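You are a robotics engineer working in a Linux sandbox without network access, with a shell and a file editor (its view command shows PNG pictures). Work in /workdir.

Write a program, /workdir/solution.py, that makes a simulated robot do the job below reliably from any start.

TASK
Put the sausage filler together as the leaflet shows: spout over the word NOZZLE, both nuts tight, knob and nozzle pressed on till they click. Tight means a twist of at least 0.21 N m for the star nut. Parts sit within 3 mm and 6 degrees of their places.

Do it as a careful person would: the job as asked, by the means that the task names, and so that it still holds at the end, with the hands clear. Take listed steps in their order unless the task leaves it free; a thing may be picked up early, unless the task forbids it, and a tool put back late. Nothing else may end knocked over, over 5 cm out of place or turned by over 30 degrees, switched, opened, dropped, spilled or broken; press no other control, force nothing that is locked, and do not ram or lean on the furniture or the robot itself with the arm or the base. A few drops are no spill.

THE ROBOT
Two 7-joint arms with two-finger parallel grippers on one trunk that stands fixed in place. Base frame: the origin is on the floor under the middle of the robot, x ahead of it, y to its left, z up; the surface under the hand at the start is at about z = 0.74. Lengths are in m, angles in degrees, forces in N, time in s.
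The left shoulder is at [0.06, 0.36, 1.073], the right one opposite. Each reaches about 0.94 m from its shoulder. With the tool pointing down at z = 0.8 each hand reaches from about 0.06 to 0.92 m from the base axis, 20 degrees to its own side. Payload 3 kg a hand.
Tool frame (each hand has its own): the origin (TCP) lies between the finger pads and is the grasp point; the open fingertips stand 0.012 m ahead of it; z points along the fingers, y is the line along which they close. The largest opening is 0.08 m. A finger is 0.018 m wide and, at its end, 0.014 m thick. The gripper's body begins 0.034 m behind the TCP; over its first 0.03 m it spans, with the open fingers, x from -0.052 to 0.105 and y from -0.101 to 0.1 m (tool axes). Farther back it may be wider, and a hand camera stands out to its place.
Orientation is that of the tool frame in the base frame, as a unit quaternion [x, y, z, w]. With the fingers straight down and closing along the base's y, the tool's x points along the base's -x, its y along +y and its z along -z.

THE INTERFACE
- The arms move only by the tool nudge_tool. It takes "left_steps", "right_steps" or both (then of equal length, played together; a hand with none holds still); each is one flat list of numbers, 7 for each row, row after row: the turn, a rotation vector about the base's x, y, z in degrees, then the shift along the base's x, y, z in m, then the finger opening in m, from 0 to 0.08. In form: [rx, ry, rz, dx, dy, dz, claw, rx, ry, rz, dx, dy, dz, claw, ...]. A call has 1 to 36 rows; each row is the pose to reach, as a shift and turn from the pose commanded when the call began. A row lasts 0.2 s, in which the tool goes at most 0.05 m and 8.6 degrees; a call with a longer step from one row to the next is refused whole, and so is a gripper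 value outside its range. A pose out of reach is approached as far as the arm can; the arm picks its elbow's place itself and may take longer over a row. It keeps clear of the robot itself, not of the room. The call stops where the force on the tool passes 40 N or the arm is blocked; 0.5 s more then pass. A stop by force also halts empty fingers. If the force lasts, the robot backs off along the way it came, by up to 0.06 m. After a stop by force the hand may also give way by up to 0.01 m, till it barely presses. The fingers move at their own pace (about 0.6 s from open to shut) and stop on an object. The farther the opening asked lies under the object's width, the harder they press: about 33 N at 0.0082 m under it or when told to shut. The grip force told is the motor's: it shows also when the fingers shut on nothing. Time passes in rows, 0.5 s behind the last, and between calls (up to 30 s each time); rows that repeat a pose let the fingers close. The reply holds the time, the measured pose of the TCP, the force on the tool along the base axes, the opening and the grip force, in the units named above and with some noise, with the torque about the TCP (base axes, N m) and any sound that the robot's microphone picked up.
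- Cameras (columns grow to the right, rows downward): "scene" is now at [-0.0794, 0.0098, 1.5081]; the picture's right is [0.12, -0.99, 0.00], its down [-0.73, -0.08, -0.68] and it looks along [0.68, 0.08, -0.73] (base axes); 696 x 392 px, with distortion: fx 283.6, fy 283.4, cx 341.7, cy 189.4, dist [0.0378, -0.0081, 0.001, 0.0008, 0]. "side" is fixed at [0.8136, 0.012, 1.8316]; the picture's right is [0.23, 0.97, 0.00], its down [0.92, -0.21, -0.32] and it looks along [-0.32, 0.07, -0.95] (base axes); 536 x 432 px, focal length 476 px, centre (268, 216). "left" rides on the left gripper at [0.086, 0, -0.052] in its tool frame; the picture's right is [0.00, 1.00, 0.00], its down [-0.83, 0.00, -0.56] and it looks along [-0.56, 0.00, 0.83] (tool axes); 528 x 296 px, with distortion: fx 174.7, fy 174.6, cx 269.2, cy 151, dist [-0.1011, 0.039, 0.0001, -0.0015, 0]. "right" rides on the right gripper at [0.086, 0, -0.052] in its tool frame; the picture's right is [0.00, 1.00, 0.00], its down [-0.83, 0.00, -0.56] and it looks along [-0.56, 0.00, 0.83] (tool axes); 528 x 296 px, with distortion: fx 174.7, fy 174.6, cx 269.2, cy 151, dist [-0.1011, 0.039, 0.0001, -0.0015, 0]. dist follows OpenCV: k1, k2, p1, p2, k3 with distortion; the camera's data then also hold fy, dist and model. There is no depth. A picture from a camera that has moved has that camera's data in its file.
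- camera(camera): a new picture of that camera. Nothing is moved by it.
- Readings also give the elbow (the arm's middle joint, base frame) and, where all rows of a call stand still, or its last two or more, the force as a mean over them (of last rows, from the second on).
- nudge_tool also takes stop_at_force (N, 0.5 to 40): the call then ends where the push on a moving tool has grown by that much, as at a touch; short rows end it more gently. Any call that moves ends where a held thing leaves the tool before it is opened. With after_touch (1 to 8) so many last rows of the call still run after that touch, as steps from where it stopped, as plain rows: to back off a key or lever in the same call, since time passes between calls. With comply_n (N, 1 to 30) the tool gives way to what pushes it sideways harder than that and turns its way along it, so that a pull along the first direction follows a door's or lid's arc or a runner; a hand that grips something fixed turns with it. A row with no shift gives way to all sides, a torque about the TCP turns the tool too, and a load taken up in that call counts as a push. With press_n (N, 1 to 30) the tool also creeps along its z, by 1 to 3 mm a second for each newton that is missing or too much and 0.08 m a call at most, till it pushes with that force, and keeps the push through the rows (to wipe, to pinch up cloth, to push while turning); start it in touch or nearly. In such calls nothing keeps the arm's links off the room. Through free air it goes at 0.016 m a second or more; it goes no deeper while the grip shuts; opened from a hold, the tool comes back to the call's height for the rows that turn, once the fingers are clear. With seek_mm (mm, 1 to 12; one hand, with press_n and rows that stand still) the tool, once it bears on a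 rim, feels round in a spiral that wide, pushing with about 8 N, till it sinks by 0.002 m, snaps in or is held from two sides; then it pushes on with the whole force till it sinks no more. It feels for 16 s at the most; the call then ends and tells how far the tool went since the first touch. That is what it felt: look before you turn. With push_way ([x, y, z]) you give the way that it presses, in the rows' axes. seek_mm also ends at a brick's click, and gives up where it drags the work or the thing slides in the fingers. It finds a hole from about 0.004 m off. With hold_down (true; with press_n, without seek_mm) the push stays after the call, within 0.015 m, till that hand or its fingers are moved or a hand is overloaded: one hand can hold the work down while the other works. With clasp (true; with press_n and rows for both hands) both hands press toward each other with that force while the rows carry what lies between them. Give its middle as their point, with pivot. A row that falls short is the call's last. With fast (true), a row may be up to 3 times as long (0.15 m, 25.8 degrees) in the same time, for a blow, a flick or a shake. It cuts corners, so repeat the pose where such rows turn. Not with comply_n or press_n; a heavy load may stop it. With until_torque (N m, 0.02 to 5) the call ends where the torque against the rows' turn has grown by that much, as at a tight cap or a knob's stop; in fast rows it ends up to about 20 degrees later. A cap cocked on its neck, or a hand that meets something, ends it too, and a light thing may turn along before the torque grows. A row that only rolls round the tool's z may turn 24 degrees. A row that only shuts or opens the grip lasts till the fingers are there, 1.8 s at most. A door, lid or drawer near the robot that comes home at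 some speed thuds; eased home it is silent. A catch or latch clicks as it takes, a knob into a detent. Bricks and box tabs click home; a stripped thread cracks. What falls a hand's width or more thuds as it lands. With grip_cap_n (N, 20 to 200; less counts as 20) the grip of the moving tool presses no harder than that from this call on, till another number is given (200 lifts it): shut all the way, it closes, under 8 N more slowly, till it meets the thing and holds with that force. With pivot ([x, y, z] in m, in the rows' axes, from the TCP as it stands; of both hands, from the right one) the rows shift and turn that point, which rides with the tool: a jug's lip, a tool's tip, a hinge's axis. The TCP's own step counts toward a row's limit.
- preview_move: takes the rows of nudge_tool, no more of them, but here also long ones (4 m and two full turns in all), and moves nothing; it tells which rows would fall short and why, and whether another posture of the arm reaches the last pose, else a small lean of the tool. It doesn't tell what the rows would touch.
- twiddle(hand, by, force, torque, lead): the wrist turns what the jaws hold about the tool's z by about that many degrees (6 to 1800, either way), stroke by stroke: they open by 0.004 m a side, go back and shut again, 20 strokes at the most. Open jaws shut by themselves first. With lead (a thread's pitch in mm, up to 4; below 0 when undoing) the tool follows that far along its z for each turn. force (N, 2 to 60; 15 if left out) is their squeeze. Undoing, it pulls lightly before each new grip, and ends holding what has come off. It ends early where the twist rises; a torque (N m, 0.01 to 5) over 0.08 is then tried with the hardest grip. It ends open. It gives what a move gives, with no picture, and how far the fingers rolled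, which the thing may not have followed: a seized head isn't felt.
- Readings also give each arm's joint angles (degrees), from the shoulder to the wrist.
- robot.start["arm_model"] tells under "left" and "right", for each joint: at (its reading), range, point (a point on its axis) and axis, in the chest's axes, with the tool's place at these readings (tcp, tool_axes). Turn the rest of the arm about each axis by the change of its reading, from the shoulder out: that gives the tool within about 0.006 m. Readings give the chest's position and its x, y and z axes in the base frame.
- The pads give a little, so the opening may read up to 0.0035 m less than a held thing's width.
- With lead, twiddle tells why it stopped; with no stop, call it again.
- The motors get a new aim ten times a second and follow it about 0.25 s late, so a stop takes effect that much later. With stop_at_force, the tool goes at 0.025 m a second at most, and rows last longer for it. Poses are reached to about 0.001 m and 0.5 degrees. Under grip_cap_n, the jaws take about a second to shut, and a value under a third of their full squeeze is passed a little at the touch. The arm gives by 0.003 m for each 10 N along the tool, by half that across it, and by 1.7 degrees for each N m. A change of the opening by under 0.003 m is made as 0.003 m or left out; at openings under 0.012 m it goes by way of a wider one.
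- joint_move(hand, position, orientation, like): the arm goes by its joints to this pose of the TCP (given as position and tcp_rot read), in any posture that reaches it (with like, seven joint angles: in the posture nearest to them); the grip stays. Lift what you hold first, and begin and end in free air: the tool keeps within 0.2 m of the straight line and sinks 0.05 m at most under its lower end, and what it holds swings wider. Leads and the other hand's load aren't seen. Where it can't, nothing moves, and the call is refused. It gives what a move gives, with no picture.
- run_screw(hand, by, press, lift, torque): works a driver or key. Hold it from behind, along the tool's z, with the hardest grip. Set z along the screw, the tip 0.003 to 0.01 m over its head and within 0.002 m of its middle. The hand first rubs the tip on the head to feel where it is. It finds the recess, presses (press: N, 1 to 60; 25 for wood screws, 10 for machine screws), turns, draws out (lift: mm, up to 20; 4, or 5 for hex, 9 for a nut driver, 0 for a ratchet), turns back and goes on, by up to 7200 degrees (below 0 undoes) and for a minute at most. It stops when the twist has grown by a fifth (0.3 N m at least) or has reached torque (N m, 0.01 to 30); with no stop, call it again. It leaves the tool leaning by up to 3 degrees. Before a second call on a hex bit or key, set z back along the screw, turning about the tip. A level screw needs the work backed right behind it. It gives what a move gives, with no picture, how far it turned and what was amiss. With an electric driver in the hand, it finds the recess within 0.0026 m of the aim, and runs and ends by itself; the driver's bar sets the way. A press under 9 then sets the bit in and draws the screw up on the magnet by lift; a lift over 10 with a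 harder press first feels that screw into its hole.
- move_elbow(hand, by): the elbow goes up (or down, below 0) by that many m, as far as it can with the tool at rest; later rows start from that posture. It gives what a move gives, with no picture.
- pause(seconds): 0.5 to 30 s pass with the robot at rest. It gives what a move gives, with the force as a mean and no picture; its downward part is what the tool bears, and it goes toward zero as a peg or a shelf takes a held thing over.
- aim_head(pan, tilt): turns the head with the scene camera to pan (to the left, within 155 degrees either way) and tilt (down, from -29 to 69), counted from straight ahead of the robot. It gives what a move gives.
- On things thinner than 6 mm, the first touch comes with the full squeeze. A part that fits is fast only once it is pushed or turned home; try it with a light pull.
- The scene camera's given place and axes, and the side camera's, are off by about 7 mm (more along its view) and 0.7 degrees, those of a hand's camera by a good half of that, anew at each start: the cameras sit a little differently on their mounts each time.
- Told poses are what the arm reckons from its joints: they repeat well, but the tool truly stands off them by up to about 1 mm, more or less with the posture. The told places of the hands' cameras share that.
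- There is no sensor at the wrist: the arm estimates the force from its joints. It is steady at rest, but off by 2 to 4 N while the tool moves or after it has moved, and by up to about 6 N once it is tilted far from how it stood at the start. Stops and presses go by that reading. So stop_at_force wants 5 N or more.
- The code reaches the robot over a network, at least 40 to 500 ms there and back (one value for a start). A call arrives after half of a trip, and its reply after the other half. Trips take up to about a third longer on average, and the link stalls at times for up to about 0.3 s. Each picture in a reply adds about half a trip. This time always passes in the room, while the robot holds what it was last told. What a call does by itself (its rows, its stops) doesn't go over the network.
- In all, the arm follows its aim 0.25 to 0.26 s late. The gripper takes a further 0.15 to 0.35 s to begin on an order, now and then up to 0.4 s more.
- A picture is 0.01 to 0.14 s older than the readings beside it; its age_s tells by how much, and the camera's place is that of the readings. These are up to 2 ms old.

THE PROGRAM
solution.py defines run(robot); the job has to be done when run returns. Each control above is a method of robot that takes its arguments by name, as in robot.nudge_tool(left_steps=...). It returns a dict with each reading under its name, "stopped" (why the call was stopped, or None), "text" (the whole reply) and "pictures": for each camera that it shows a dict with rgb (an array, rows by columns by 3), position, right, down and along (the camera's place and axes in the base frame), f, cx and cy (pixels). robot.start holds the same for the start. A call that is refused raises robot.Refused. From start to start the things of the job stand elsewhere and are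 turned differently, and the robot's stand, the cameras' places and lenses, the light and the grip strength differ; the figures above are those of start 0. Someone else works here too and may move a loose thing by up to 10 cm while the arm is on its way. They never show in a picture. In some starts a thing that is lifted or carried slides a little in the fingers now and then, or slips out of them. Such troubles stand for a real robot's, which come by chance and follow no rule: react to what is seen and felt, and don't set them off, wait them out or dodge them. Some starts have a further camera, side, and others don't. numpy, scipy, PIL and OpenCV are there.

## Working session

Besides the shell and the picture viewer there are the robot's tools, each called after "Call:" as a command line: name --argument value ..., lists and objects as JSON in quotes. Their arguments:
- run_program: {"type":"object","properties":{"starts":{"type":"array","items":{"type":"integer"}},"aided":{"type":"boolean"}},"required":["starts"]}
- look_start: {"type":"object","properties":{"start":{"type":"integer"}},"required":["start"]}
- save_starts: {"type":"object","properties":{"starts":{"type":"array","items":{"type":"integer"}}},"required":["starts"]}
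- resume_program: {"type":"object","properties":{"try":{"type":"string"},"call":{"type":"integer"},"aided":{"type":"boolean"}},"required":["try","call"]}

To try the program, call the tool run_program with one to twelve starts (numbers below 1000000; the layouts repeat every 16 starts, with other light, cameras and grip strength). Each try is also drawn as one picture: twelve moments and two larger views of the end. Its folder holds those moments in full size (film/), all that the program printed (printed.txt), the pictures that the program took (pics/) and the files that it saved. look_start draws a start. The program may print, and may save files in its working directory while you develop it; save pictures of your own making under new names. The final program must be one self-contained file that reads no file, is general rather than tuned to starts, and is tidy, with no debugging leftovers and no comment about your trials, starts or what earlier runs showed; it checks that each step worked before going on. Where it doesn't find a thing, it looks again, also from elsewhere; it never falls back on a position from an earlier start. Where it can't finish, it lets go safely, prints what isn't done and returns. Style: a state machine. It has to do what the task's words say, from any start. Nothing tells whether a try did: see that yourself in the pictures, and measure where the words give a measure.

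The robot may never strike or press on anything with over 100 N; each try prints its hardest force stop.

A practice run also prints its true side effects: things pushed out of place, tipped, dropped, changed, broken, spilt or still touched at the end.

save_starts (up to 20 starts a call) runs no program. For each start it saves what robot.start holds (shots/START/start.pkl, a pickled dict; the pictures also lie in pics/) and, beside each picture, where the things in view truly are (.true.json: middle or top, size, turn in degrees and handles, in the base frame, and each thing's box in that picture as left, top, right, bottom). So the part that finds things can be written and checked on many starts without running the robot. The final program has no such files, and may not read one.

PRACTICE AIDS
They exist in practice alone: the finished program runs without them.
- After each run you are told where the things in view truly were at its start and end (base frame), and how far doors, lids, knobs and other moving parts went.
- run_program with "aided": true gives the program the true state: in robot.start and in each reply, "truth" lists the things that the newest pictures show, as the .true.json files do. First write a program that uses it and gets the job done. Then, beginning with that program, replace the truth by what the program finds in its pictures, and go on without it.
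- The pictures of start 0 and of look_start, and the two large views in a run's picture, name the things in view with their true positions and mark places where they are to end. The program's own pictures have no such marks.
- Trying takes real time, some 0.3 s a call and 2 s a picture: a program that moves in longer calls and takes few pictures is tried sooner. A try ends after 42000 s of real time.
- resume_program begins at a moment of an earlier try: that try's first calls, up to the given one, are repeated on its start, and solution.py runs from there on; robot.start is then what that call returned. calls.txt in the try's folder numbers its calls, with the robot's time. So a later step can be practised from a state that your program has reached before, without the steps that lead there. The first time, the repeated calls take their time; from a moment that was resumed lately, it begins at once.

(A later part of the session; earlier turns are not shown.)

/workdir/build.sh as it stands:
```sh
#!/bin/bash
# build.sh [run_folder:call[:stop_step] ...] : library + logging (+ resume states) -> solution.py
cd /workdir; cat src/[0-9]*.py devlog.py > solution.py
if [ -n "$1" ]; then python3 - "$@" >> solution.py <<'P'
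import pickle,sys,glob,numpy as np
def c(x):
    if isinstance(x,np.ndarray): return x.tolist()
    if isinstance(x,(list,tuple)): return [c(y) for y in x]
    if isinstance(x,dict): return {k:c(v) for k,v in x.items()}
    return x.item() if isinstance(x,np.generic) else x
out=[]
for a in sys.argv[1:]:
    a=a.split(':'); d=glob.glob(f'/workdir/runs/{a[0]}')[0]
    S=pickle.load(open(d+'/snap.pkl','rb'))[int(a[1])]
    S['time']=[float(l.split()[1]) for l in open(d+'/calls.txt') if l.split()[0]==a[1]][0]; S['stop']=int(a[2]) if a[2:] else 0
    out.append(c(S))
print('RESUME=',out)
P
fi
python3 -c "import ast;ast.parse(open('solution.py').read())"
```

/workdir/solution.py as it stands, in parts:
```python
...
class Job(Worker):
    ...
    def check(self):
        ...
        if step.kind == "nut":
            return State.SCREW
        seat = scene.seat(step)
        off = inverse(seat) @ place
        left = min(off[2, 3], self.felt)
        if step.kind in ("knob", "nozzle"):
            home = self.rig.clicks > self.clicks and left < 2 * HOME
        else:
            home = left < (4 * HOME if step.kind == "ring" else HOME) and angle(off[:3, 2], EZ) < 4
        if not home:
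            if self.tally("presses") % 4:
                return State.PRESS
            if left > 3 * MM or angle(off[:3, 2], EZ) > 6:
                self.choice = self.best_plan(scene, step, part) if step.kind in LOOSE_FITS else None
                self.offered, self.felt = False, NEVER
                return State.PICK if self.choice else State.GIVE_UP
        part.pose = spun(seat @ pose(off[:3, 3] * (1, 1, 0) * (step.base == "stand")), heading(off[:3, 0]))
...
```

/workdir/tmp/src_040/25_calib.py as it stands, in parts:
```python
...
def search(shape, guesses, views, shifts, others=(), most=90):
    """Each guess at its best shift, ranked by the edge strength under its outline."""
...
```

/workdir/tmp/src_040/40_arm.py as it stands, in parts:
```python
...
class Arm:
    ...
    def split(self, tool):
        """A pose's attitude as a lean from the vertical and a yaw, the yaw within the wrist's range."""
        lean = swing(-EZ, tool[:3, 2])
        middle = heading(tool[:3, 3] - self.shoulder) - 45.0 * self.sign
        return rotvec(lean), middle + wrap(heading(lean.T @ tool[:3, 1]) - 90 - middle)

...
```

```bash
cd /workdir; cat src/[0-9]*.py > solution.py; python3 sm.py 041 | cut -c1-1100
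```

```text
041_start76 SEARCH:bar SEARCH:nozzle | 0:head/l room42 L(0.29 z-0.3 yaw1.6) PINCH | 1:ring/l room22 L(0.29 z0.6) | 2:barrel/l room50 L(0.31 z-1.) | 3:plunger/l room50 L(0.32 z-0.1) | 4:bar/r room9 L(0.25 z-0.8) | 5:bush/l room49 L(0.38 z0.8) | 6:nut/r room17 seek L(0.36 z5.8) SCREW | 7:nut/l room27 L(0.42 z6.1) SCREW | 8:knob/r room26 <snap> L(0.35 z-0.3) | 9:nozzle/r/relay room4 SET_DOWN SEARCH:nozzle | 9:nozzle/l room38 lean30 seek <snap> L(0.35 z1.9) REVIEW L(0.35 z0.) L(0.46 z-0.6) L(0.36 z-0.7) L(0.39 z0.2)
041_start92 SEARCH:nozzle | 0:head/l room50 seek L(0.34 z-0.3 yaw1.8) PINCH | 1:ring/l room22 L(0.29 z6.9) | 2:barrel/l room50 L(0.30 z-0.5) | 3:plunger/l room50 L(0.41 z-0.1) | 4:bar/r room9 L(0.20 z1.1) | 5:bush/l room49 L(0.39 z1.3) | 6:nut/r room18 seek L(0.37 z5.8) SCREW | 7:nut/l room28 seek L(0.42 z6.4) SCREW | 8:knob/r room25 <snap> L(0.37 z-0.5) | 9:nozzle/r/relay room4 SET_DOWN !!the nozzle slipped out of the fingers RECOVER SEARCH:nozzle | 9:nozzle/l room26 lean30 seek <snap> L(0.42 z0.3) REVIEW L(0.34 z-0.6) L(0.44 z-0.2) L(0.34 z-0.4) L(0.56 z0.1)
041_start93 SEARCH:barrel SEARCH:nozzle | 0:head/l room33 L(0.36 z-0.8 yaw0.4) PINCH | 1:ring/l room50 !!the ring slipped out of the fingers RECOVER SEARCH:ring | 1:ring/l room23 L(0.42 z0.3) PINCH | 2:barrel/l/relay room50 lean31 SET_DOWN SEARCH:barrel | 2:barrel/l room50 L(0.30 z-0.1) | 3:plunger/l room50 L(0.43 z0.2) | 4:bar/r room34 L(0.24 z0.6) | 5:bush/r room40 L(0.24 z0.9) | 6:nut/r room23 seek L(0.35 z5.9) SCREW | 7:nut/l room24 seek L(0.39 z6.5) SCREW | 8:knob/r room18 <snap> L(0.32 z-0.1) | 9:nozzle/r room50 lean30 seek <snap> L(0.48 z-0.2) REVIEW L(0.38 z-0.9) L(0.45 z-0.2) L(0.35 z-0.5) L(0.53 z0.1)
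041_start97 SEARCH:head SEARCH:nozzle | 0:head/l room50 seek L(0.31 z0.5 yaw1.1) PINCH | 1:ring/l room18 L(0.26 z-0.) | 2:barrel/l room50 L(0.27 z-0.5) | 3:plunger/l room50 L(0.32 z0.2) | 4:bar/r room7 L(0.23 z0.9) | 5:bush/r room22 L(0.28 z-0.7) | 6:nut/r room24 seek L(0.34 z5.6) SCREW | 7:nut/r room21 L(0.32 z6.) SCREW | 8:knob/r room50 <snap> L(0.32 z-0.5) | 9:nozzle/r room6 lean30 seek <snap> L(0.35 z2.3) REVIEW L(0.33 z-0.4) L(0.36 z0.1) L(0.34 z-0.4) L(0.40 z1.)
041_start100 SEARCH:bar SEARCH:nozzle SHOVE:nozzle SEARCH:nozzle SHOVE:nozzle SEARCH:nozzle SHOVE:nozzle SEARCH:nozzle | 0:head/l room37 seek L(0.33 z-0.1 yaw0.3) PINCH | 1:ring/l room40 L(0.31 z0.3) | 2:barrel/l room26 SEARCH:barrel | 2:barrel/l room50 L(0.23 z-0.5) | 3:plunger/l room50 L(0.42 z-1.1) | 4:bar/r room33 L(0.23 z-1.4) | 5:bush/r room28 L(0.23 z0.8) | 6:nut/r room50 L(0.34 z5.7) SCREW | 7:nut/r room19 L(0.37 z6.9) SCREW | 8:knob/r room27 <snap> L(0.37 z-0.) | 9:nozzle/r/relay room21 lean15 SET_DOWN SEARCH:nozzle | 9:nozzle/l room24 lean34 <snap> L(0.49 z0.7) REVIEW L(0.40 z-1.) L(0.39 z-0.7) L(0.34 z-0.8) L(0.54 z-0.)
041_start101 SEARCH:head SEARCH:barrel SEARCH:bar SEARCH:nut SEARCH:nozzle | 0:head/l room50 L(0.25 z-0.4 yaw0.9) PINCH | 1:ring/l room41 L(0.30 z6.) | 2:barrel/l room50 L(0.18 z0.1) | 3:plunger/r room50 L(0.38 z-0.4) | 4:bar/r room50 seek L(0.22 z-0.6) | 5:bush/r room12 L(0.25 z0.5) | 6:nut/l/relay room25 SET_DOWN SEARCH:nut | 6:nut/r room32 seek L(0.35 z5.6) SCREW | 7:nut/r room37 seek L(0.31 z6.3) SCREW | 8:knob/r room50 <snap> L(0.30 z-0.5) | 9:nozzle/r/relay room8 SET_DOWN SEARCH:nozzle | 9:nozzle/l room24 lean34 seek <snap> L(0.42 z-0.2) REVIEW L(0.39 z-0.) L(0.34 z-0.1) L(0.30 z-0.4) L(0.56 z-0.2)
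041_start102 SEARCH:barrel SEARCH:nut SEARCH:nozzle | 0:head/l room50 L(0.32 z-0.8 yaw-0.7) PINCH | 1:ring/l room47 !!the ring slipped out of the fingers RECOVER L(0.06 z-4.1) SEARCH:ring | 1:ring/l/relay room5 lean5 SET_DOWN SEARCH:ring | 1:ring/l room27 L(0.28 z6.6) PINCH | 2:barrel/l/relay room50 lean31 SET_DOWN SEARCH:barrel | 2:barrel/l room50 L(0.27 z-0.) | 3:plunger/l room50 L(0.37 z1.6) | 4:bar/r/relay room19 SET_DOWN SEARCH:bar | 4:bar/l room14 L(0.25 z-0.9) | 5:bush/r room46 L(0.23 z1.3) | 6:nut/r/relay room50 lean31 !!the fingers met something on their way to the nut RECOVER SEARCH:nut | 6:nut/r/relay room50 lean52 SET_DOWN SEARCH:nut | 6:nut/r room50 <thud> !!the nut slipped out of the fingers RECOVER SEARCH:nut | 6:nut/r room19 SEARCH:nut | 6:nut/r room27 seek L(0.30 z7.8) SCREW | 7:nut/l room18 L(0.36 z6.3) SCREW | 8:knob/l room50 <snap> L(0.31 z0.5) | 9:nozzle/r/relay room10 SET_DOWN SEARCH:nozzle | 9:nozzle/l room37 lean30 <snap> L(0.38 z1.7) REVIEW L(0.33 z0.4) L(0.40 z-0.2) L(0.33 z0.2) L(0.39 z0.4)
041_start103 SEARCH:bar SEARCH:knob SEARCH:nozzle | 0:head/l room47 L(0.34 z-0.5 yaw3.1) PINCH | 1:ring/l room50 L(0.35 z1.5) | 2:barrel/l room50 L(0.28 z-0.) | 3:plunger/l room50 L(0.40 z-0.1) | 4:bar/r room50 L(0.24 z-0.1) | 5:bush/r room33 L(0.37 z1.2) | 6:nut/r room16 seek L(0.32 z5.5) SCREW | 7:nut/r room48 L(0.33 z5.6) SCREW | 8:knob/r/relay room50 SET_DOWN SEARCH:knob | 8:knob/r room28 <snap> L(0.35 z0.) | 9:nozzle/r/relay room50 SET_DOWN SEARCH:nozzle | 9:nozzle/l room24 lean33 seek <snap> L(0.42 z1.) REVIEW L(0.34 z0.5) L(0.40 z0.1) L(0.37 z-0.2) L(0.42 z0.3)
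041_start104 SEARCH:head SEARCH:nozzle | 0:head/l room50 seek L(0.31 z-0.5 yaw-1.1) PINCH | 1:ring/l room30 L(0.32 z0.1) | 2:barrel/l room49 L(0.27 z-0.6) | 3:plunger/l room50 lean15 L(0.35 z1.) | 4:bar/r room45 L(0.23 z-0.1) | 5:bush/l room44 L(0.34 z0.6) | 6:nut/r room50 seek L(0.36 z5.4) SCREW | 7:nut/r room50 L(0.38 z6.9) SCREW | 8:knob/r room15 <snap> L(0.30 z-0.6) | 9:nozzle/r room5 lean31 SEARCH:nozzle | 9:nozzle/r/relay room36 SET_DOWN SEARCH:nozzle | 9:nozzle/r room47 lean30 seek <snap> L(0.36 z0.4) REVIEW L(0.35 z-0.7) L(0.40 z-0.5) L(0.34 z-0.3) L(0.43 z0.2)
041_start105 SEARCH:bar SEARCH:nozzle | 0:head/l room32 L(0.31 z-0.6 yaw1.2) PINCH | 1:ring/l room45 L(0.23 z6.1) | 2:barrel/l room19 L(0.21 z0.6) | 3:plunger/l room50 L(0.38 z1.3) | 4:bar/r room41 L(0.21 z-0.2) | 5:bush/l room50 L(0.23 z1.1) | 6:nut/r room46 L(0.31 z6.) SCREW | 7:nut/r room30 L(0.33 z6.1) SCREW | 8:knob/r room23 <snap> L(0.31 z-0.2) | 9:nozzle/r room21 lean30 seek <snap> L(0.39 z1.3) REVIEW L(0.38 z-0.1) L(0.35 z-0.1) L(0.30 z-0.1) L(0.47 z0.7)
041_start108 SEARCH:nozzle | 0:head/l room50 L(0.34 z-0.5 yaw0.7) PINCH | 1:ring/l room23 L(0.30 z-0.5) | 2:barrel/l room50 L(0.30 z-0.5) | 3:plunger/l room50 L(0.42 z-0.1) | 4:bar/r room9 L(0.23 z0.6) | 5:bush/l room49 L(0.37 z1.2) | 6:nut/r room18 seek L(0.37 z5.3) SCREW | 7:nut/l room28 seek L(0.44 z6.4) SCREW | 8:knob/r room18 <snap> L(0.36 z-1.1) | 9:nozzle/r/relay room15 SET_DOWN SEARCH:nozzle | 9:nozzle/r/relay room14 SET_DOWN SEARCH:nozzle | 9:nozzle/l room38 lean30 seek <snap> L(0.47 z0.8) REVIEW L(0.39 z0.2) L(0.44 z-0.2) L(0.35 z-0.6) L(0.56 z0.1)
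041_start124 SEARCH:nozzle | 0:head/l room50 L(0.31 z-1. yaw-0.0) PINCH | 1:ring/l room20 L(0.27 z6.5) | 2:barrel/l room50 L(0.28 z-1.) | 3:plunger/l room50 L(0.34 z-0.7) | 4:bar/r room9 L(0.21 z-0.6) | 5:bush/l room48 L(0.31 z0.8) | 6:nut/r room18 seek L(0.37 z5.9) SCREW | 7:nut/l room28 L(0.34 z5.7) SCREW | 8:knob/r room20 <snap> L(0.33 z-0.7) | 9:nozzle/r/relay room5 SET_DOWN SEARCH:nozzle | 9:nozzle/l room37 lean30 seek <snap> L(0.39 z1.7) REVIEW L(0.33 z-0.5) L(0.41 z-0.8) L(0.34 z-0.8) L(0.50 z0.6)
```

```bash
cd /workdir; awk '/== PLAN step9/{f=1} f' runs/041_start97/log.txt | cut -c1-230 | tail -90
```

```text
  follow nozzle [0.61, 0.62] [488.4 -88.4 767.5] ax[ 0.809 -0.58  -0.096] yaw-35.7 
#580 t1195 nud r  p[506.  -99.8 794.4] F[-1.0, 0.1, 1.4] w0.0446  
#581 camera right [146]
  follow nozzle [0.53, 0.53] [488.5 -88.4 767.5] ax[ 0.811 -0.577 -0.096] yaw-35.4 
#582 t1196 nud r stop_at_force=10 p[506.  -99.8 794.3] F[-1.4, -0.8, 1.1] w0.0446  
#583 t1199 nud r stop_at_force=7.0 p[505.6 -99.9 769.2] F[-2.3, -0.5, 2.3] w0.0446  
#584 t1201 nud r  p[ 505.5 -100.   769.2] F[-2.1, -0.6, 2.1] w0.0248  
#585 t1203 nud r stop_at_force=11 p[505.4 -99.5 794.5] F[-2.2, -0.4, 0.1] w0.0248  
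#586 camera right [147]
  load 0.65 [-15.7   0.2  11.3] ax[ 0.903 -0.01  -0.43 ] yaw179.7 
== AIM step9 nozzle
#588 t1214 nud r  p[556.6  31.8 841.4] F[0.8, 2.3, 0.1] w0.0248  
#589 camera right [148]
  load 0.55 [-15.5   0.2  11.3] ax[ 0.902 -0.01  -0.432] yaw179.7 
  stand True [0.52, 0.52] [646.8  30.3 752.6] ax[0.001 0.001 1.   ] yaw-0.3 
  stand True [0.52, 0.53] [646.9  30.3 752.6] ax[0.001 0.001 1.   ] yaw-0.3 
  base [646.6  29.3 768.6] ax[0.001 0.001 1.   ] yaw-0.6
#591 t1221 nud l  p[ 646.8   30.  1026.9] F[-1.1, 0.1, -0.8] w0.0  
#592 t1222 nud l  p[ 646.8   30.  1023.3] F[-1.2, 2.4, -0.8] w0.0  
#593 t1227 nud l stop_at_force=7.0 p[ 646.1   29.3 1003.4] F[-1.9, 1.9, 0.2] w0.0  stopped in row 18 (left hand): TOUCH
#594 t1230 nud l press_n=29.0 hold_down=True p[ 646.7   28.3 1003.4] F[-7.9, 5.6, 28.8] w0.0  
#595 t1231 nud r stop_at_force=10 p[556.3  32.2 841.1] F[0.4, 2.2, 1.0] w0.0248  
#596 t1232 nud r stop_at_force=10 p[556.3  32.3 841.2] F[0.5, 2.2, 0.9] w0.0248  
#597 camera right [149]
  load 0.52 [-15.7   0.3  11.4] ax[ 0.902 -0.01  -0.431] yaw179.7 
  stand True [0.51, 0.51] [647.   30.1 752.6] ax[0.001 0.001 1.   ] yaw-0.3 
  stand True [0.52, 0.53] [647.   30.2 752.6] ax[0.001 0.001 1.   ] yaw-0.3 
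  base [646.8  29.2 768.6] ax[0.    0.001 1.   ] yaw-0.6
#598 t1237 nud r stop_at_force=10 p[562.2  31.  791.4] F[-1.5, 0.2, 3.1] w0.0248  
#599 t1238 nud r stop_at_force=10 p[562.6  31.2 790.9] F[-2.0, 0.2, 2.9] w0.0248  
#600 camera right [150]
  load 0.48 [-15.7   0.1  11.3] ax[ 0.903 -0.008 -0.43 ] yaw179.8 
  stand True [0.4, 0.39] [649.   29.7 752.8] ax[0.001 0.001 1.   ] yaw-0.3 
  stand True [0.5, 0.5] [646.7  30.1 752.9] ax[0.001 0.001 1.   ] yaw-0.3 
  base [646.4  29.1 768.9] ax[0.001 0.001 1.   ] yaw-0.6
#601 t1241 nud r stop_at_force=10 p[567.4  31.1 791.3] F[-1.6, 0.6, 1.7] w0.0248  
#602 t1242 nud r stop_at_force=10 p[568.4  31.2 791.4] F[-0.7, 1.3, 1.4] w0.0248  
#603 camera right [151]
  load 0.51 [-15.7   0.2  11.4] ax[ 0.903 -0.009 -0.43 ] yaw179.7 
  stand True [0.41, 0.39] [648.3  29.6 753.1] ax[0.001 0.001 1.   ] yaw-0.3 
  stand True [0.48, 0.48] [646.5  30.  753.2] ax[0.001 0.001 1.   ] yaw-0.3 
  base [646.2  29.  769.1] ax[0.    0.001 1.   ] yaw-0.6
== INSERT step9 nozzle
#604 t1245 nud r stop_at_force=10 p[567.6  31.1 791.7] F[-0.1, 0.8, 0.7] w0.0248  
#605 t1247 nud r stop_at_force=10 p[569.5  31.3 790.9] F[-0.7, 1.5, 0.5] w0.0248  
#606 t1248 nud r stop_at_force=7.0 p[570.4  31.3 790.2] F[-0.8, 1.2, -0.1] w0.0248  stopped in row 4 (right hand): TOUCH
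  left 17.0 [-1.4  0.4]
#607 t1252 nud r press_n=8.0 seek_mm=4 p[580.5  30.7 789.4] F[-2.8, 1.7, 1.7] w0.0248  the right tool went since the first touch: [0.0064, -0.0002, -0.0003] | stopped in row 15 (right hand): it sank and bears again, or is held fro
#608 t1252 nud r  p[580.5  30.7 789.4] F[1.0, 2.9, -0.5] w0.0248  
#609 camera right [152]
  load 0.60 [-15.8   0.1  10.6] ax[ 0.922 -0.005 -0.388] yaw179.9 
  left 7.1 [-1.4 -0.2]
  left 7.1 [-1.4 -0.2]
#610 t1254 nud r press_n=28.0 p[585.4  30.7 789.6] F[-24.1, -3.2, 5.2] w0.0248  heard: snap
#611 t1256 nud r  p[585.4  30.7 789.5] F[-7.4, 0.9, 1.6] w0.0248  
#612 t1257 nud l  p[ 646.5   28.9 1003.4] F[-1.8, 2.1, 6.7] w0.0  
#613 camera right [153]
  load 0.61 [-15.8   0.   10.4] ax[ 0.923 -0.003 -0.384] yaw-180.0 
  left 2.6 [-1.2 -0.2]
#614 t1259 nud r  p[585.3  30.7 789.7] F[-1.2, 2.4, 1.0] w0.0378  
#615 t1262 nud r stop_at_force=12 p[568.5  31.4 829.9] F[0.8, 2.3, 0.4] w0.0378  
== CHECK step9 nozzle
#616 camera right [154]
#617 t1263 nud l  p[ 646.2   29.3 1003.4] F[-0.7, 1.8, 1.4] w0.0  
#618 t1264 nud l  p[ 646.3   29.5 1043.1] F[-0.5, 1.2, -1.2] w0.0  
#620 t1269 nud l  p[ 619.5  579.9 1069.2] F[-1.5, 0.7, -0.8] w0.0  
#622 t1275 nud r  p[ 620.  -579.7 1071. ] F[-1.5, -0.3, 0.0] w0.0378  
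#623 t1277 joi r position=[0.62, -0.5797, 1.071] orientation=[-0.000999990500135373, 0.9999905001353728, 0.0029999715004061195, 0.0029999715004061195] like=[-31.550725317701904, 20.0, 10.0, 95.0, 0.0, 65.0, -21.665316838530885] p[
#625 t1282 nud l  p[528.1  52.8 955.3] F[-1.8, 2.6, -1.7] w0.08  
#626 camera left [155]
#628 t1286 nud l  p[528.    7.3 954. ] F[0.1, 1.1, -1.6] w0.08  
#629 camera left [156]
  stand True [0.48, 0.48] [648.1  30.5 753.4] ax[0.001 0.001 1.   ] yaw-0.2 
  locate nozzle 0.35 off [-1.6 -0.2  2.3] ax[0.001 0.005 1.   ] yaw-0.6 3
  check PLAN 
== PLAN step10 after call 629
== REVIEW step10 nozzle
#631 t1293 nud l  p[ 604.4   32.1 1006.7] F[-0.6, 1.4, -1.6] w0.08  
#632 camera left [157]
#634 t1296 nud l  p[ 597.8   71.2 1058.5] F[-1.3, 0.7, 0.7] w0.08  
#635 camera left [158]
#637 t1301 nud l  p[ 591.3   13.2 1002.5] F[-2.2, 2.1, 1.6] w0.08  
#638 camera left [159]
  stand True [0.51, 0.51] [647.7  30.8 753.1] ax[0.001 0.001 1.   ] yaw-0.8 
  locate nut 0.33 off [-0.2 -1.3 -0.4] ax[-0.    -0.015  1.   ] yaw-1.7 3
  locate nut 0.36 off [-1.9  0.7  0.1] ax[ 0.035 -0.009  0.999] yaw48.8 3
  locate knob 0.34 off [ 1.  -0.2 -0.4] ax[-0.039  0.003  0.999] yaw0.4 3
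  locate nozzle 0.40 off [-0.5  0.4  1. ] ax[-0.021 -0.005  1.   ] yaw-0.2 3
#640 t1311 nud l  p[ 617.6  555.5 1067.9] F[0.1, 0.1, -1.7] w0.08  
#641 t1312 nud l  p[ 619.2  580.1 1069.4] F[0.4, 0.9, -1.7] w0.08  
```

```bash
cd /workdir; grep -n -o "stopped in row[^|]*\|stopped[^|]*" runs/041_start97/log.txt | sed 's/^[0-9]*://; s/row [0-9]*//' | sort | uniq -c; python3 - <<'E'
import re,numpy as np
for l in open('/workdir/runs/041_start97/log.txt'):
    m=re.search(r' F\[([^\]]*)\]',l)
    if m and np.linalg.norm([float(x) for x in m.group(1).split(',')])>24: print(l[:260].strip())
    if l.startswith('== PICK'): print(l.strip())
E
ls runs/041_start97/film
```

```text
      4 stopped in  (left hand): TOUCH
      1 stopped in  (left hand): the force on the tool passed its limit at 40 N (the readings are from after the stop); the commanded pose is now the measured one
      1 stopped in  (left hand): the torque grew by the amount asked; the commanded pose is now the measured one
      8 stopped in  (right hand): TOUCH
      2 stopped in  (right hand): it sank and bears again, or is held from two sides; the commanded pose is now the measured one
== PICK step0 head left direct=True cost5.4 room50 lean0 w5
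== PICK step1 ring left direct=True cost7.8 room18 lean0 w7
== PICK step2 barrel left direct=True cost4.0 room50 lean0 w60
== PICK step3 plunger left direct=True cost3.6 room50 lean0 w10
== PICK step4 bar right direct=True cost7.4 room7 lean0 w36
== PICK step5 bush right direct=True cost8.9 room22 lean0 w28
== PICK step6 nut right direct=True cost3.7 room24 lean0 w31
== PICK step7 nut right direct=True cost4.4 room21 lean0 w31
== PICK step8 knob right direct=True cost3.9 room50 lean0 w43
#559 t1160 nud r press_n=28.0 p[647.6  31.6 981.4] F[-6.1, -3.5, 23.8] w0.0426  heard: snap
== PICK step9 nozzle right direct=True cost11.8 room6 lean30 w26
#594 t1230 nud l press_n=29.0 hold_down=True p[ 646.7   28.3 1003.4] F[-7.9, 5.6, 28.8] w0.0
#610 t1254 nud r press_n=28.0 p[585.4  30.7 789.6] F[-24.1, -3.2, 5.2] w0.0248  heard: snap
00_0s.png
01_36s.png
02_86s.png
03_137s.png
04_206s.png
05_262s.png
06_368s.png
07_464s.png
08_719s.png
09_1031s.png
10_1147s.png
11_1312s.png
```

View /workdir/runs/041_start97/film.png

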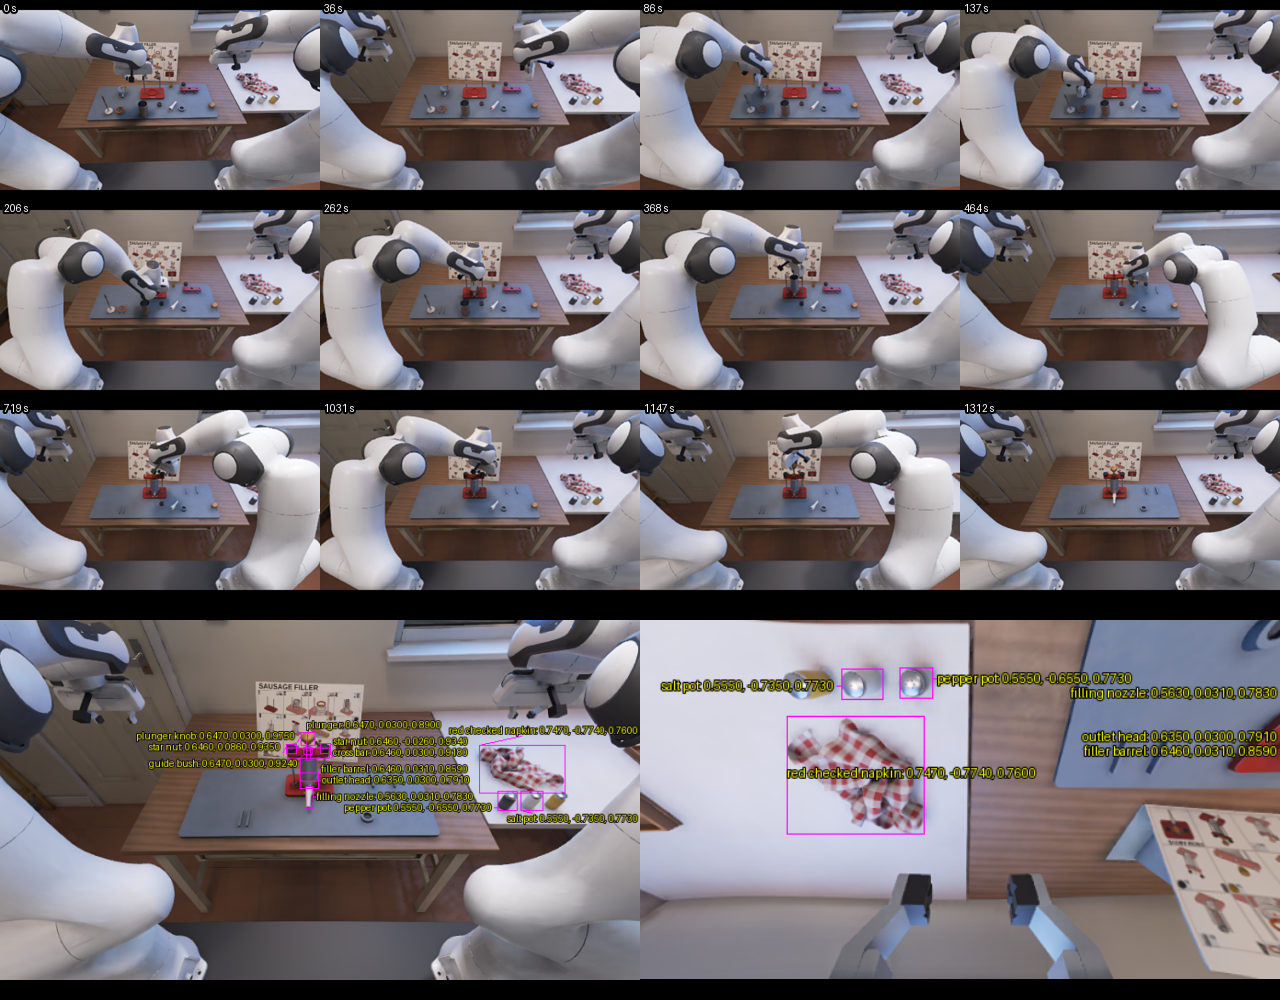

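```bash
cd /workdir; n=$(grep -n "passed its limit" runs/041_start97/log.txt | cut -d: -f1); sed -n "$((n-22)),$((n+16))p" runs/041_start97/log.txt | cut -c1-250; grep -l "passed its limit" runs/0[34]*/log.txt
```

```text
  base [648.   31.  752.6] ax[0. 0. 1.] yaw0.0
#73 t152 nud l stop_at_force=10 p[614.9  31.2 857.5] F[0.3, 0.4, -2.1] w0.005  
#74 t154 nud l stop_at_force=10 p[615.   29.6 837.9] F[1.4, 1.3, -3.5] w0.005  
#75 t155 nud l stop_at_force=10 p[615.8  30.7 837.2] F[1.1, 1.9, -2.9] w0.005  
#76 camera left [24]
  load 0.38 [ 0.7 31.6 47.3] ax[-0.022  0.004 -1.   ] yaw90.8 
  stand True [0.38, 0.39] [647.3  30.8 752.7] ax[-0.  0.  1.] yaw0.0 
  stand True [0.38, 0.38] [647.6  30.8 752.7] ax[-0.  0.  1.] yaw0.0 
  base [647.6  30.8 752.7] ax[-0.  0.  1.] yaw0.0
#77 t157 nud l stop_at_force=10 p[614.8  31.5 832.1] F[-0.2, 1.7, -2.7] w0.005  
#78 t158 nud l stop_at_force=10 p[614.9  30.4 831.7] F[0.0, 1.0, -2.1] w0.005  
#79 camera left [25]
  load 0.40 [ 0.8 31.6 47.4] ax[-0.026  0.004 -1.   ] yaw90.5 
  stand True [0.4, 0.4] [647.2  30.8 752.8] ax[-0.  0.  1.] yaw0.0 
  stand True [0.39, 0.39] [647.3  30.8 753. ] ax[-0.  0.  1.] yaw0.0 
  base [647.3  30.8 753. ] ax[-0.  0.  1.] yaw0.0
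== INSERT step0 head
#80 t159 nud l stop_at_force=10 p[614.9  30.4 831.8] F[0.1, 1.0, -2.0] w0.005  
#81 t160 nud l stop_at_force=10 p[614.8  31.6 830.9] F[-0.2, 1.9, -2.9] w0.005  
#82 t161 nud l stop_at_force=7.0 p[614.5  30.7 822.9] F[0.0, 1.0, -2.3] w0.005  
#83 t163 nud l stop_at_force=7.0 p[614.3  30.8 819.4] F[0.0, 0.8, -4.4] w0.005  stopped in row 6 (left hand): TOUCH
  left 3.2 [-0.5 -0.2]
#84 t176 nud l press_n=8.0 seek_mm=4 p[611.   29.5 815.7] F[2.8, 1.0, -1.3] w0.005  the left tool went since the first touch: [-0.0028, -0.0014, -0.0028] | stopped in row 15 (left hand): the force on the tool passed its limit at 40 N (the readings ar
#85 t177 nud l  p[611.   29.5 815.7] F[2.8, 1.0, -1.2] w0.005  
#86 camera left [26]
  load 0.35 [ 0.5 32.1 46.6] ax[-0.03  -0.001 -1.   ] yaw91.5 
  left 1.7 [-1.8 -0.4]
  left 1.7 [-1.8 -0.4]
#87 t179 nud l press_n=8.0 p[611.2  29.4 815.6] F[0.0, 2.3, 5.7] w0.005  
#88 t180 nud l  p[611.2  29.4 815.6] F[1.7, 1.8, 2.3] w0.005  
#89 camera left [27]
  load 0.36 [ 0.7 32.2 46.8] ax[-0.033 -0.002 -0.999] yaw91.7 
  left 1.4 [-1.6 -0.2]
#90 t183 nud l  p[611.2  29.5 815.6] F[-0.7, 2.7, 0.2] w0.018  
#91 t185 nud l stop_at_force=12 p[608.3  30.5 859. ] F[1.2, 0.1, -0.1] w0.018  
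== CHECK step0 head
#92 camera left [28]
#94 t191 nud l  p[595.8  28.6 961.6] F[-0.9, 0.3, 0.0] w0.0796  
#95 camera left [29]
runs/030_start21/log.txt
runs/030_start24/log.txt
runs/032_start41/log.txt
runs/041_start97/log.txt
```

```bash
cd /workdir; for d in runs/041_start* runs/037_start*; do awk -v d=${d#runs/} '/== INSERT step0/{f=1;s=""} f&&/seek_mm/{match($0,/first touch: [^|]*\| stopped in row [0-9]* \([a-z ]*\): .{0,45}/); s=s " SEEK " substr($0,index($0,"first touch:")+13,110)} f&&/^  left/{s=s " L" $2} f&&/stop_at_force=7/{match($0,/p\[[^]]*\] F\[[^]]*\]/); z=substr($0,RSTART,RLENGTH)} /== CHECK step0/{if(f)print d,z,s; f=0}' $d/log.txt; done | sed 's/stopped in row [0-9]* (left hand)://' | cut -c1-250
```

```text
041_start100 p[614.6 -20.7 820.5] F[-1.9, -0.2, -0.7]  L3.3 SEEK [-0.0028, -0.0015, -0.0035] |  it sank and bears again, or is held from two side L1.1 L1.1 L0.8
041_start101 p[513.3 -69.7 817.1] F[0.2, -0.5, -0.8]  L-0.3 L-0.3 L-0.3 L0.8
041_start102 p[613.8 129.5 816.9] F[1.1, -1.2, -5.4]  L0.2 L0.2 L0.2 L0.2
041_start103 p[614.1  31.3 820. ] F[0.0, -1.5, 0.9]  L2.7 L2.7 L2.7 L3.6
041_start104 p[513.5  30.  821. ] F[-0.4, -0.3, -2.6]  L3.8 SEEK [-0.0028, -0.0018, -0.0026] |  it sank and bears again, or is held from two side L1.0 L1.0 L1.4
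041_start105 p[577.4 -18.6 816.1] F[3.0, -2.9, -2.3]  L0.3 L0.3 L0.3 L0.4
041_start108 p[512.9 130.3 819.9] F[-0.7, -0.6, -1.1]  L2.0 L2.0 L2.0 L1.7
041_start124 p[512.2 131.  816.1] F[-0.6, -0.7, -0.3]  L-0.4 L-0.4 L-0.4 L0.0
041_start76 p[513.  129.8 817.1] F[0.9, -0.5, -2.3]  L0.0 L0.0 L0.0 L-0.7
041_start92 p[513.4 129.4 820. ] F[2.4, -0.4, -0.8]  L3.1 SEEK [-0.0023, -0.0015, -0.0031] |  it sank and bears again, or is held from two side L0.8 L0.8 L0.6
041_start93 p[613.3  31.2 816.8] F[-0.6, 0.4, 2.8]  L-0.5 L-0.5 L-0.5 L-0.6
041_start97 p[614.3  30.8 819.4] F[0.0, 0.8, -4.4]  L3.2 SEEK [-0.0028, -0.0014, -0.0028] |  the force on the tool passed its limit at 40 N (t L1.7 L1.7 L1.4
037_start52 p[613.6 -19.5 819.2] F[-1.0, -1.6, -0.5]  L2.6 L2.6 L2.6 L0.7
037_start53 p[513.4 -70.4 816.6] F[1.4, 1.4, -1.4]  L0.6 L0.6 L0.6 L-0.1
037_start54 p[613.8 130.5 821.3] F[-2.3, 2.1, 0.9]  L5.5 SEEK [-0.003, 0.0008, -0.0034] |  it sank and bears again, or is held from two sides; L2.5 L2.5 L2.1
037_start55 p[613.8  30.4 820.1] F[-0.5, -0.1, -2.5]  L3.8 SEEK [-0.003, -0.0008, -0.0034] |  it sank and bears again, or is held from two sides L2.4 L2.4 L2.0
037_start56 p[513.9  30.3 820.1] F[0.6, -1.6, -1.8]  L3.2 SEEK [-0.0024, -0.0012, -0.0029] |  it sank and bears again, or is held from two side L0.8 L0.8 L0.6
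037_start57 p[577.6 -19.9 816.7] F[-1.3, -0.8, -3.6]  L-0.1 L-0.1 L-0.1 L-1.0
037_start58 p[463.  129.9 816.2] F[0.6, -0.8, -1.9]  L0.1 L0.1 L0.1 L-0.3
037_start59 p[463.8  29.6 820. ] F[-1.3, 1.7, -1.2]  L3.0 SEEK [-0.0026, -0.0011, -0.0032] |  it sank and bears again, or is held from two side L0.0 L0.0 L1.1
037_start60 p[513.3 130.4 818.3] F[-1.0, 1.1, -2.1]  L2.5 L2.5 L2.5 L-0.3
037_start61 p[614.1  30.5 819.8] F[-1.0, 0.7, -0.4]  L3.3 SEEK [-0.0032, -0.0011, -0.0036] |  it sank and bears again, or is held from two side L0.9 L0.9 L0.8
037_start62 p[563.3  30.8 819.5] F[0.6, -0.6, -0.2]  L2.7 L2.7 L2.7 L2.8
037_start63 p[510.8  30.2 820.6] F[0.1, -0.5, -1.5]  L4.5 SEEK [-0.0036, -0.0014, -0.0029] |  it sank and bears again, or is held from two side L2.0 L2.0 L1.9
```

```bash
cd /workdir; grep -H "== PLAN step1 " runs/041_start{92,101,105,124}/log.txt; A=""; for s in 92 101 105 124; do c=$(grep -m1 "== PLAN step1 " runs/041_start$s/log.txt | awk '{print $NF}'); A="$A 041_start$s:$c:3"; done; echo $A; ./build.sh $A; sed -i 's/home = left < (4 \* HOME if step.kind == "ring" else HOME) and angle(off\[:3, 2\], EZ) < 4/home = left < HOME * 1.5 and angle(off[:3, 2], EZ) < 4 and (step.kind != "ring" or self.counts[self.done, "presses"] > 0)/' solution.py; grep -n "home = left" solution.py
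```

```text
runs/041_start92/log.txt:== PLAN step1 after call 95
runs/041_start101/log.txt:== PLAN step1 after call 142
runs/041_start105/log.txt:== PLAN step1 after call 104
runs/041_start124/log.txt:== PLAN step1 after call 92
041_start92:95:3 041_start101:142:3 041_start105:104:3 041_start124:92:3
2735:            home = left < HOME * 1.5 and angle(off[:3, 2], EZ) < 4 and (step.kind != "ring" or self.counts[self.done, "presses"] > 0)
```

Call:
resume_program --try "041_start92" --call 95

```text
start 92: the program ran to its end; ended at 307 s after 93 calls; force stops 0; side effects: none; picture: runs/042_start92/film.png
truly, at the start (base frame, m): outlet head middle [0.549, 0.35, 0.775], turned -90.0 degrees; sealing ring middle [0.395, 0.35, 0.762], turned -90.0 degrees; filler barrel middle [0.389, 0.247, 0.804], turned 45.0 degrees; plunger middle [0.608, 0.522, 0.835], turned -66.0 degrees; cross bar middle [0.57, -0.15, 0.772], turned -90.0 degrees; guide bush middle [0.367, 0.002, 0.762], turned -125.0 degrees; star nut middle [0.643, -0.189, 0.763], turned 88.0 degrees; star nut middle [0.463, -0.084, 0.763], turned -81.0 degrees; plunger knob middle [0.499, -0.195, 0.767], turned 25.0 degrees; filling nozzle middle [0.625, -0.134, 0.763], turned -127.0 degrees; filler stand middle [0.545, 0.13, 0.846], turned -90.0 degrees; leaflet middle [0.793, 0.142, 0.873], turned -96.0 degrees; grey chopping board middle [0.485, 0.13, 0.753], turned -90.0 degrees
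truly, at the end (base frame, m): outlet head middle [0.535, 0.13, 0.791], turned -89.0 degrees; sealing ring middle [0.546, 0.131, 0.804], turned -121.0 degrees; filler barrel middle [0.545, 0.13, 0.859], turned 33.0 degrees; plunger middle [0.608, 0.522, 0.835], turned -66.0 degrees; cross bar middle [0.57, -0.15, 0.772], turned -90.0 degrees; guide bush middle [0.367, 0.002, 0.762], turned -125.0 degrees; star nut middle [0.643, -0.189, 0.763], turned 88.0 degrees; star nut middle [0.463, -0.084, 0.763], turned -81.0 degrees; plunger knob middle [0.499, -0.195, 0.767], turned 25.0 degrees; filling nozzle middle [0.627, -0.136, 0.763], turned -57.0 degrees; filler stand middle [0.545, 0.13, 0.846], turned -90.0 degrees; grey chopping board middle [0.485, 0.13, 0.753], turned -90.0 degrees; leaflet middle [0.793, 0.142, 0.873], turned -96.0 degrees; red checked napkin middle [0.647, -0.674, 0.76], its own corners [[0.701, -0.605, 0.741], [0.749, -0.69, 0.741], [0.529, -0.765, 0.746], [0.511, -0.689, 0.741]], 27% lying open; pepper pot middle [0.455, -0.555, 0.773], turned -90.0 degrees; salt pot middle [0.455, -0.635, 0.773], turned -90.0 degrees
```

Call:
resume_program --try "041_start105" --call 104

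```text
start 105: the program ran to its end; ended at 351 s after 99 calls; force stops 0; side effects: none; picture: runs/043_start105/film.png
truly, at the start (base frame, m): outlet head middle [0.549, 0.2, 0.775], turned -90.0 degrees; sealing ring middle [0.395, 0.2, 0.762], turned -90.0 degrees; filler barrel middle [0.58, 0.4, 0.804], turned -52.0 degrees; plunger middle [0.546, 0.301, 0.835], turned -127.0 degrees; cross bar middle [0.57, -0.3, 0.772], turned -90.0 degrees; guide bush middle [0.382, 0.105, 0.762], turned -173.0 degrees; star nut middle [0.441, -0.3, 0.763], turned -56.0 degrees; star nut middle [0.522, -0.427, 0.763], turned -158.0 degrees; plunger knob middle [0.352, -0.165, 0.767], turned 3.0 degrees; filling nozzle middle [0.487, -0.158, 0.763], turned -106.0 degrees; filler stand middle [0.545, -0.02, 0.846], turned -90.0 degrees; leaflet middle [0.799, -0.012, 0.873], turned -100.0 degrees; grey chopping board middle [0.485, -0.02, 0.753], turned -90.0 degrees
truly, at the end (base frame, m): outlet head middle [0.535, -0.02, 0.791], turned -89.0 degrees; sealing ring middle [0.546, -0.019, 0.804], turned -139.0 degrees; filler barrel middle [0.546, -0.02, 0.859], turned -64.0 degrees; plunger middle [0.546, 0.301, 0.835], turned -127.0 degrees; cross bar middle [0.57, -0.3, 0.772], turned -90.0 degrees; guide bush middle [0.382, 0.105, 0.762], turned -173.0 degrees; star nut middle [0.441, -0.3, 0.763], turned -56.0 degrees; star nut middle [0.522, -0.427, 0.763], turned -158.0 degrees; plunger knob middle [0.352, -0.165, 0.767], turned 3.0 degrees; filling nozzle middle [0.484, -0.157, 0.762], turned -177.0 degrees; filler stand middle [0.545, -0.02, 0.846], turned -90.0 degrees; grey chopping board middle [0.485, -0.02, 0.753],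 turned -90.0 degrees; leaflet middle [0.799, -0.012, 0.873], turned -100.0 degrees
```

```bash
cd /workdir; for d in 042_start92 043_start105; do echo $d; awk '/== INSERT step1/{f=1} /== PLAN step2/{f=0} f' runs/$d/log.txt | grep -v "^  stand" | cut -c1-170; done
```

```text
042_start92
== INSERT step1 ring
#26 t221 nud l stop_at_force=10 p[570.5 131.1 834.3] F[2.9, 0.9, 1.3] w0.007  
#27 t222 nud l stop_at_force=10 p[570.8 130.8 834.3] F[3.5, 1.3, 2.6] w0.007  
#28 t224 nud l stop_at_force=7.0 p[570.7 130.4 827.6] F[2.2, -0.4, 5.9] w0.007  
  left 10.4 [ 0.2 -0.5]
  left 10.4 [ 0.2 -0.5]
#29 t225 nud l  p[570.8 130.3 827.7] F[2.2, -0.5, 4.0] w0.007  
#30 t227 nud l  p[570.6 130.3 827.6] F[2.1, -0.2, 3.9] w0.0198  
#31 t229 nud l stop_at_force=12 p[570.  130.5 871.5] F[3.2, 0.1, -0.4] w0.0199  
== CHECK step1 ring
#32 camera left [7]
#34 t232 nud l  p[543.8 101.  976.7] F[0.7, 1.3, 0.0] w0.0799  
#35 camera left [8]
#37 t236 nud l  p[498.3 130.6 971.7] F[0.4, -0.5, -0.5] w0.0799  
#38 camera left [9]
  locate ring 0.32 off [1.2 0.9 0.5] ax[-0.001  0.006  1.   ] yaw0.6 3
  check PRESS 
== PRESS step1 ring
#40 t243 nud l  p[512.3 129.9 925.2] F[1.4, -1.3, 0.2] w0.0152  
#41 t245 nud l  p[512.2 130.6 834.2] F[0.3, 1.8, 1.8] w0.0152  
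#42 t249 nud l stop_at_force=7.0 p[511.8 130.5 819.6] F[0.6, 1.1, 1.5] w0.0152  stopped in row 15 (left hand): TOUCH
  left 0.5 [1.2 0.9]
#43 t250 nud l press_n=6.0 p[512.  130.5 819.6] F[-0.6, 1.8, 5.4] w0.015  
#44 t251 nud l  p[511.9 130.5 819.6] F[0.4, 0.7, 1.4] w0.0152  
  left 0.0 [1.  0.9]
#45 t254 nud l  p[511.5 130.9 874.5] F[0.4, 0.2, -1.3] w0.0152  
== CHECK step1 ring
#46 camera left [10]
#48 t256 nud l  p[543.8 100.  975.9] F[0.2, 1.9, 2.2] w0.0796  
#49 camera left [11]
#51 t261 nud l  p[498.4 129.8 971.4] F[1.7, 1.5, 1.2] w0.0796  
#52 camera left [12]
  locate ring 0.30 off [0.3 0.6 0.7] ax[-0.012 -0.003  1.   ] yaw0.0 3
  check PLAN 
043_start105
== INSERT step1 ring
#28 t237 nud l stop_at_force=10 p[571.7 -20.  833.2] F[3.5, -1.1, -3.4] w0.0068  
#29 t238 nud l stop_at_force=10 p[571.8 -20.  833.2] F[3.6, -1.0, -3.3] w0.0068  
#30 t240 nud l stop_at_force=7.0 p[572.4 -19.6 828.1] F[2.7, -1.1, 0.5] w0.0068  stopped in row 6 (left hand): TOUCH
  left 11.7 [0.7 0. ]
  left 11.7 [0.7 0. ]
#31 t241 nud l  p[571.1 -19.5 829. ] F[3.3, -0.9, 0.4] w0.0068  
#32 t243 nud l  p[571.2 -19.5 829. ] F[3.0, 0.0, 0.9] w0.0198  
#33 t245 nud l stop_at_force=12 p[571.  -19.9 874. ] F[0.3, -3.9, 1.7] w0.0198  
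== CHECK step1 ring
#34 camera left [7]
#36 t251 nud l  p[ 619.1  580.3 1069.2] F[1.8, -1.4, 0.6] w0.0198  
#38 t256 nud r  p[545.6  11.2 974.5] F[0.8, -1.0, -0.1] w0.08  
#39 camera right [8]
#41 t260 nud r  p[500.1 -18.7 972.1] F[0.5, -1.0, -1.4] w0.08  
#42 camera right [9]
  locate ring 0.24 off [-0.   0.8  6.5] ax[0.012 0.02  1.   ] yaw0.4 3
  check PRESS 
== PRESS step1 ring
#44 t267 nud r  p[512.5 -19.3 915.6] F[0.5, -0.5, -1.8] w0.0146  
#45 t268 nud r  p[512.3 -18.3 840.2] F[-1.2, -2.1, 1.5] w0.0146  
#46 t273 nud r stop_at_force=7.0 p[513.8 -19.5 818.7] F[-1.8, -3.1, 5.4] w0.0144  
#47 t275 nud r  p[513.  -19.5 871.1] F[-0.1, -0.7, -0.9] w0.0146  
== CHECK step1 ring
#48 camera right [10]
#50 t278 nud r  p[545.6  10.1 975.9] F[-0.3, -2.7, -1.0] w0.08  
#51 camera right [11]
#53 t283 nud r  p[499.3 -18.2 971.5] F[0.2, -1.8, -1.5] w0.08  
#54 camera right [12]
  locate ring 0.25 off [-0.3  1.2  0.7] ax[-0.012 -0.003  1.   ] yaw0.6 3
  check PLAN 
```

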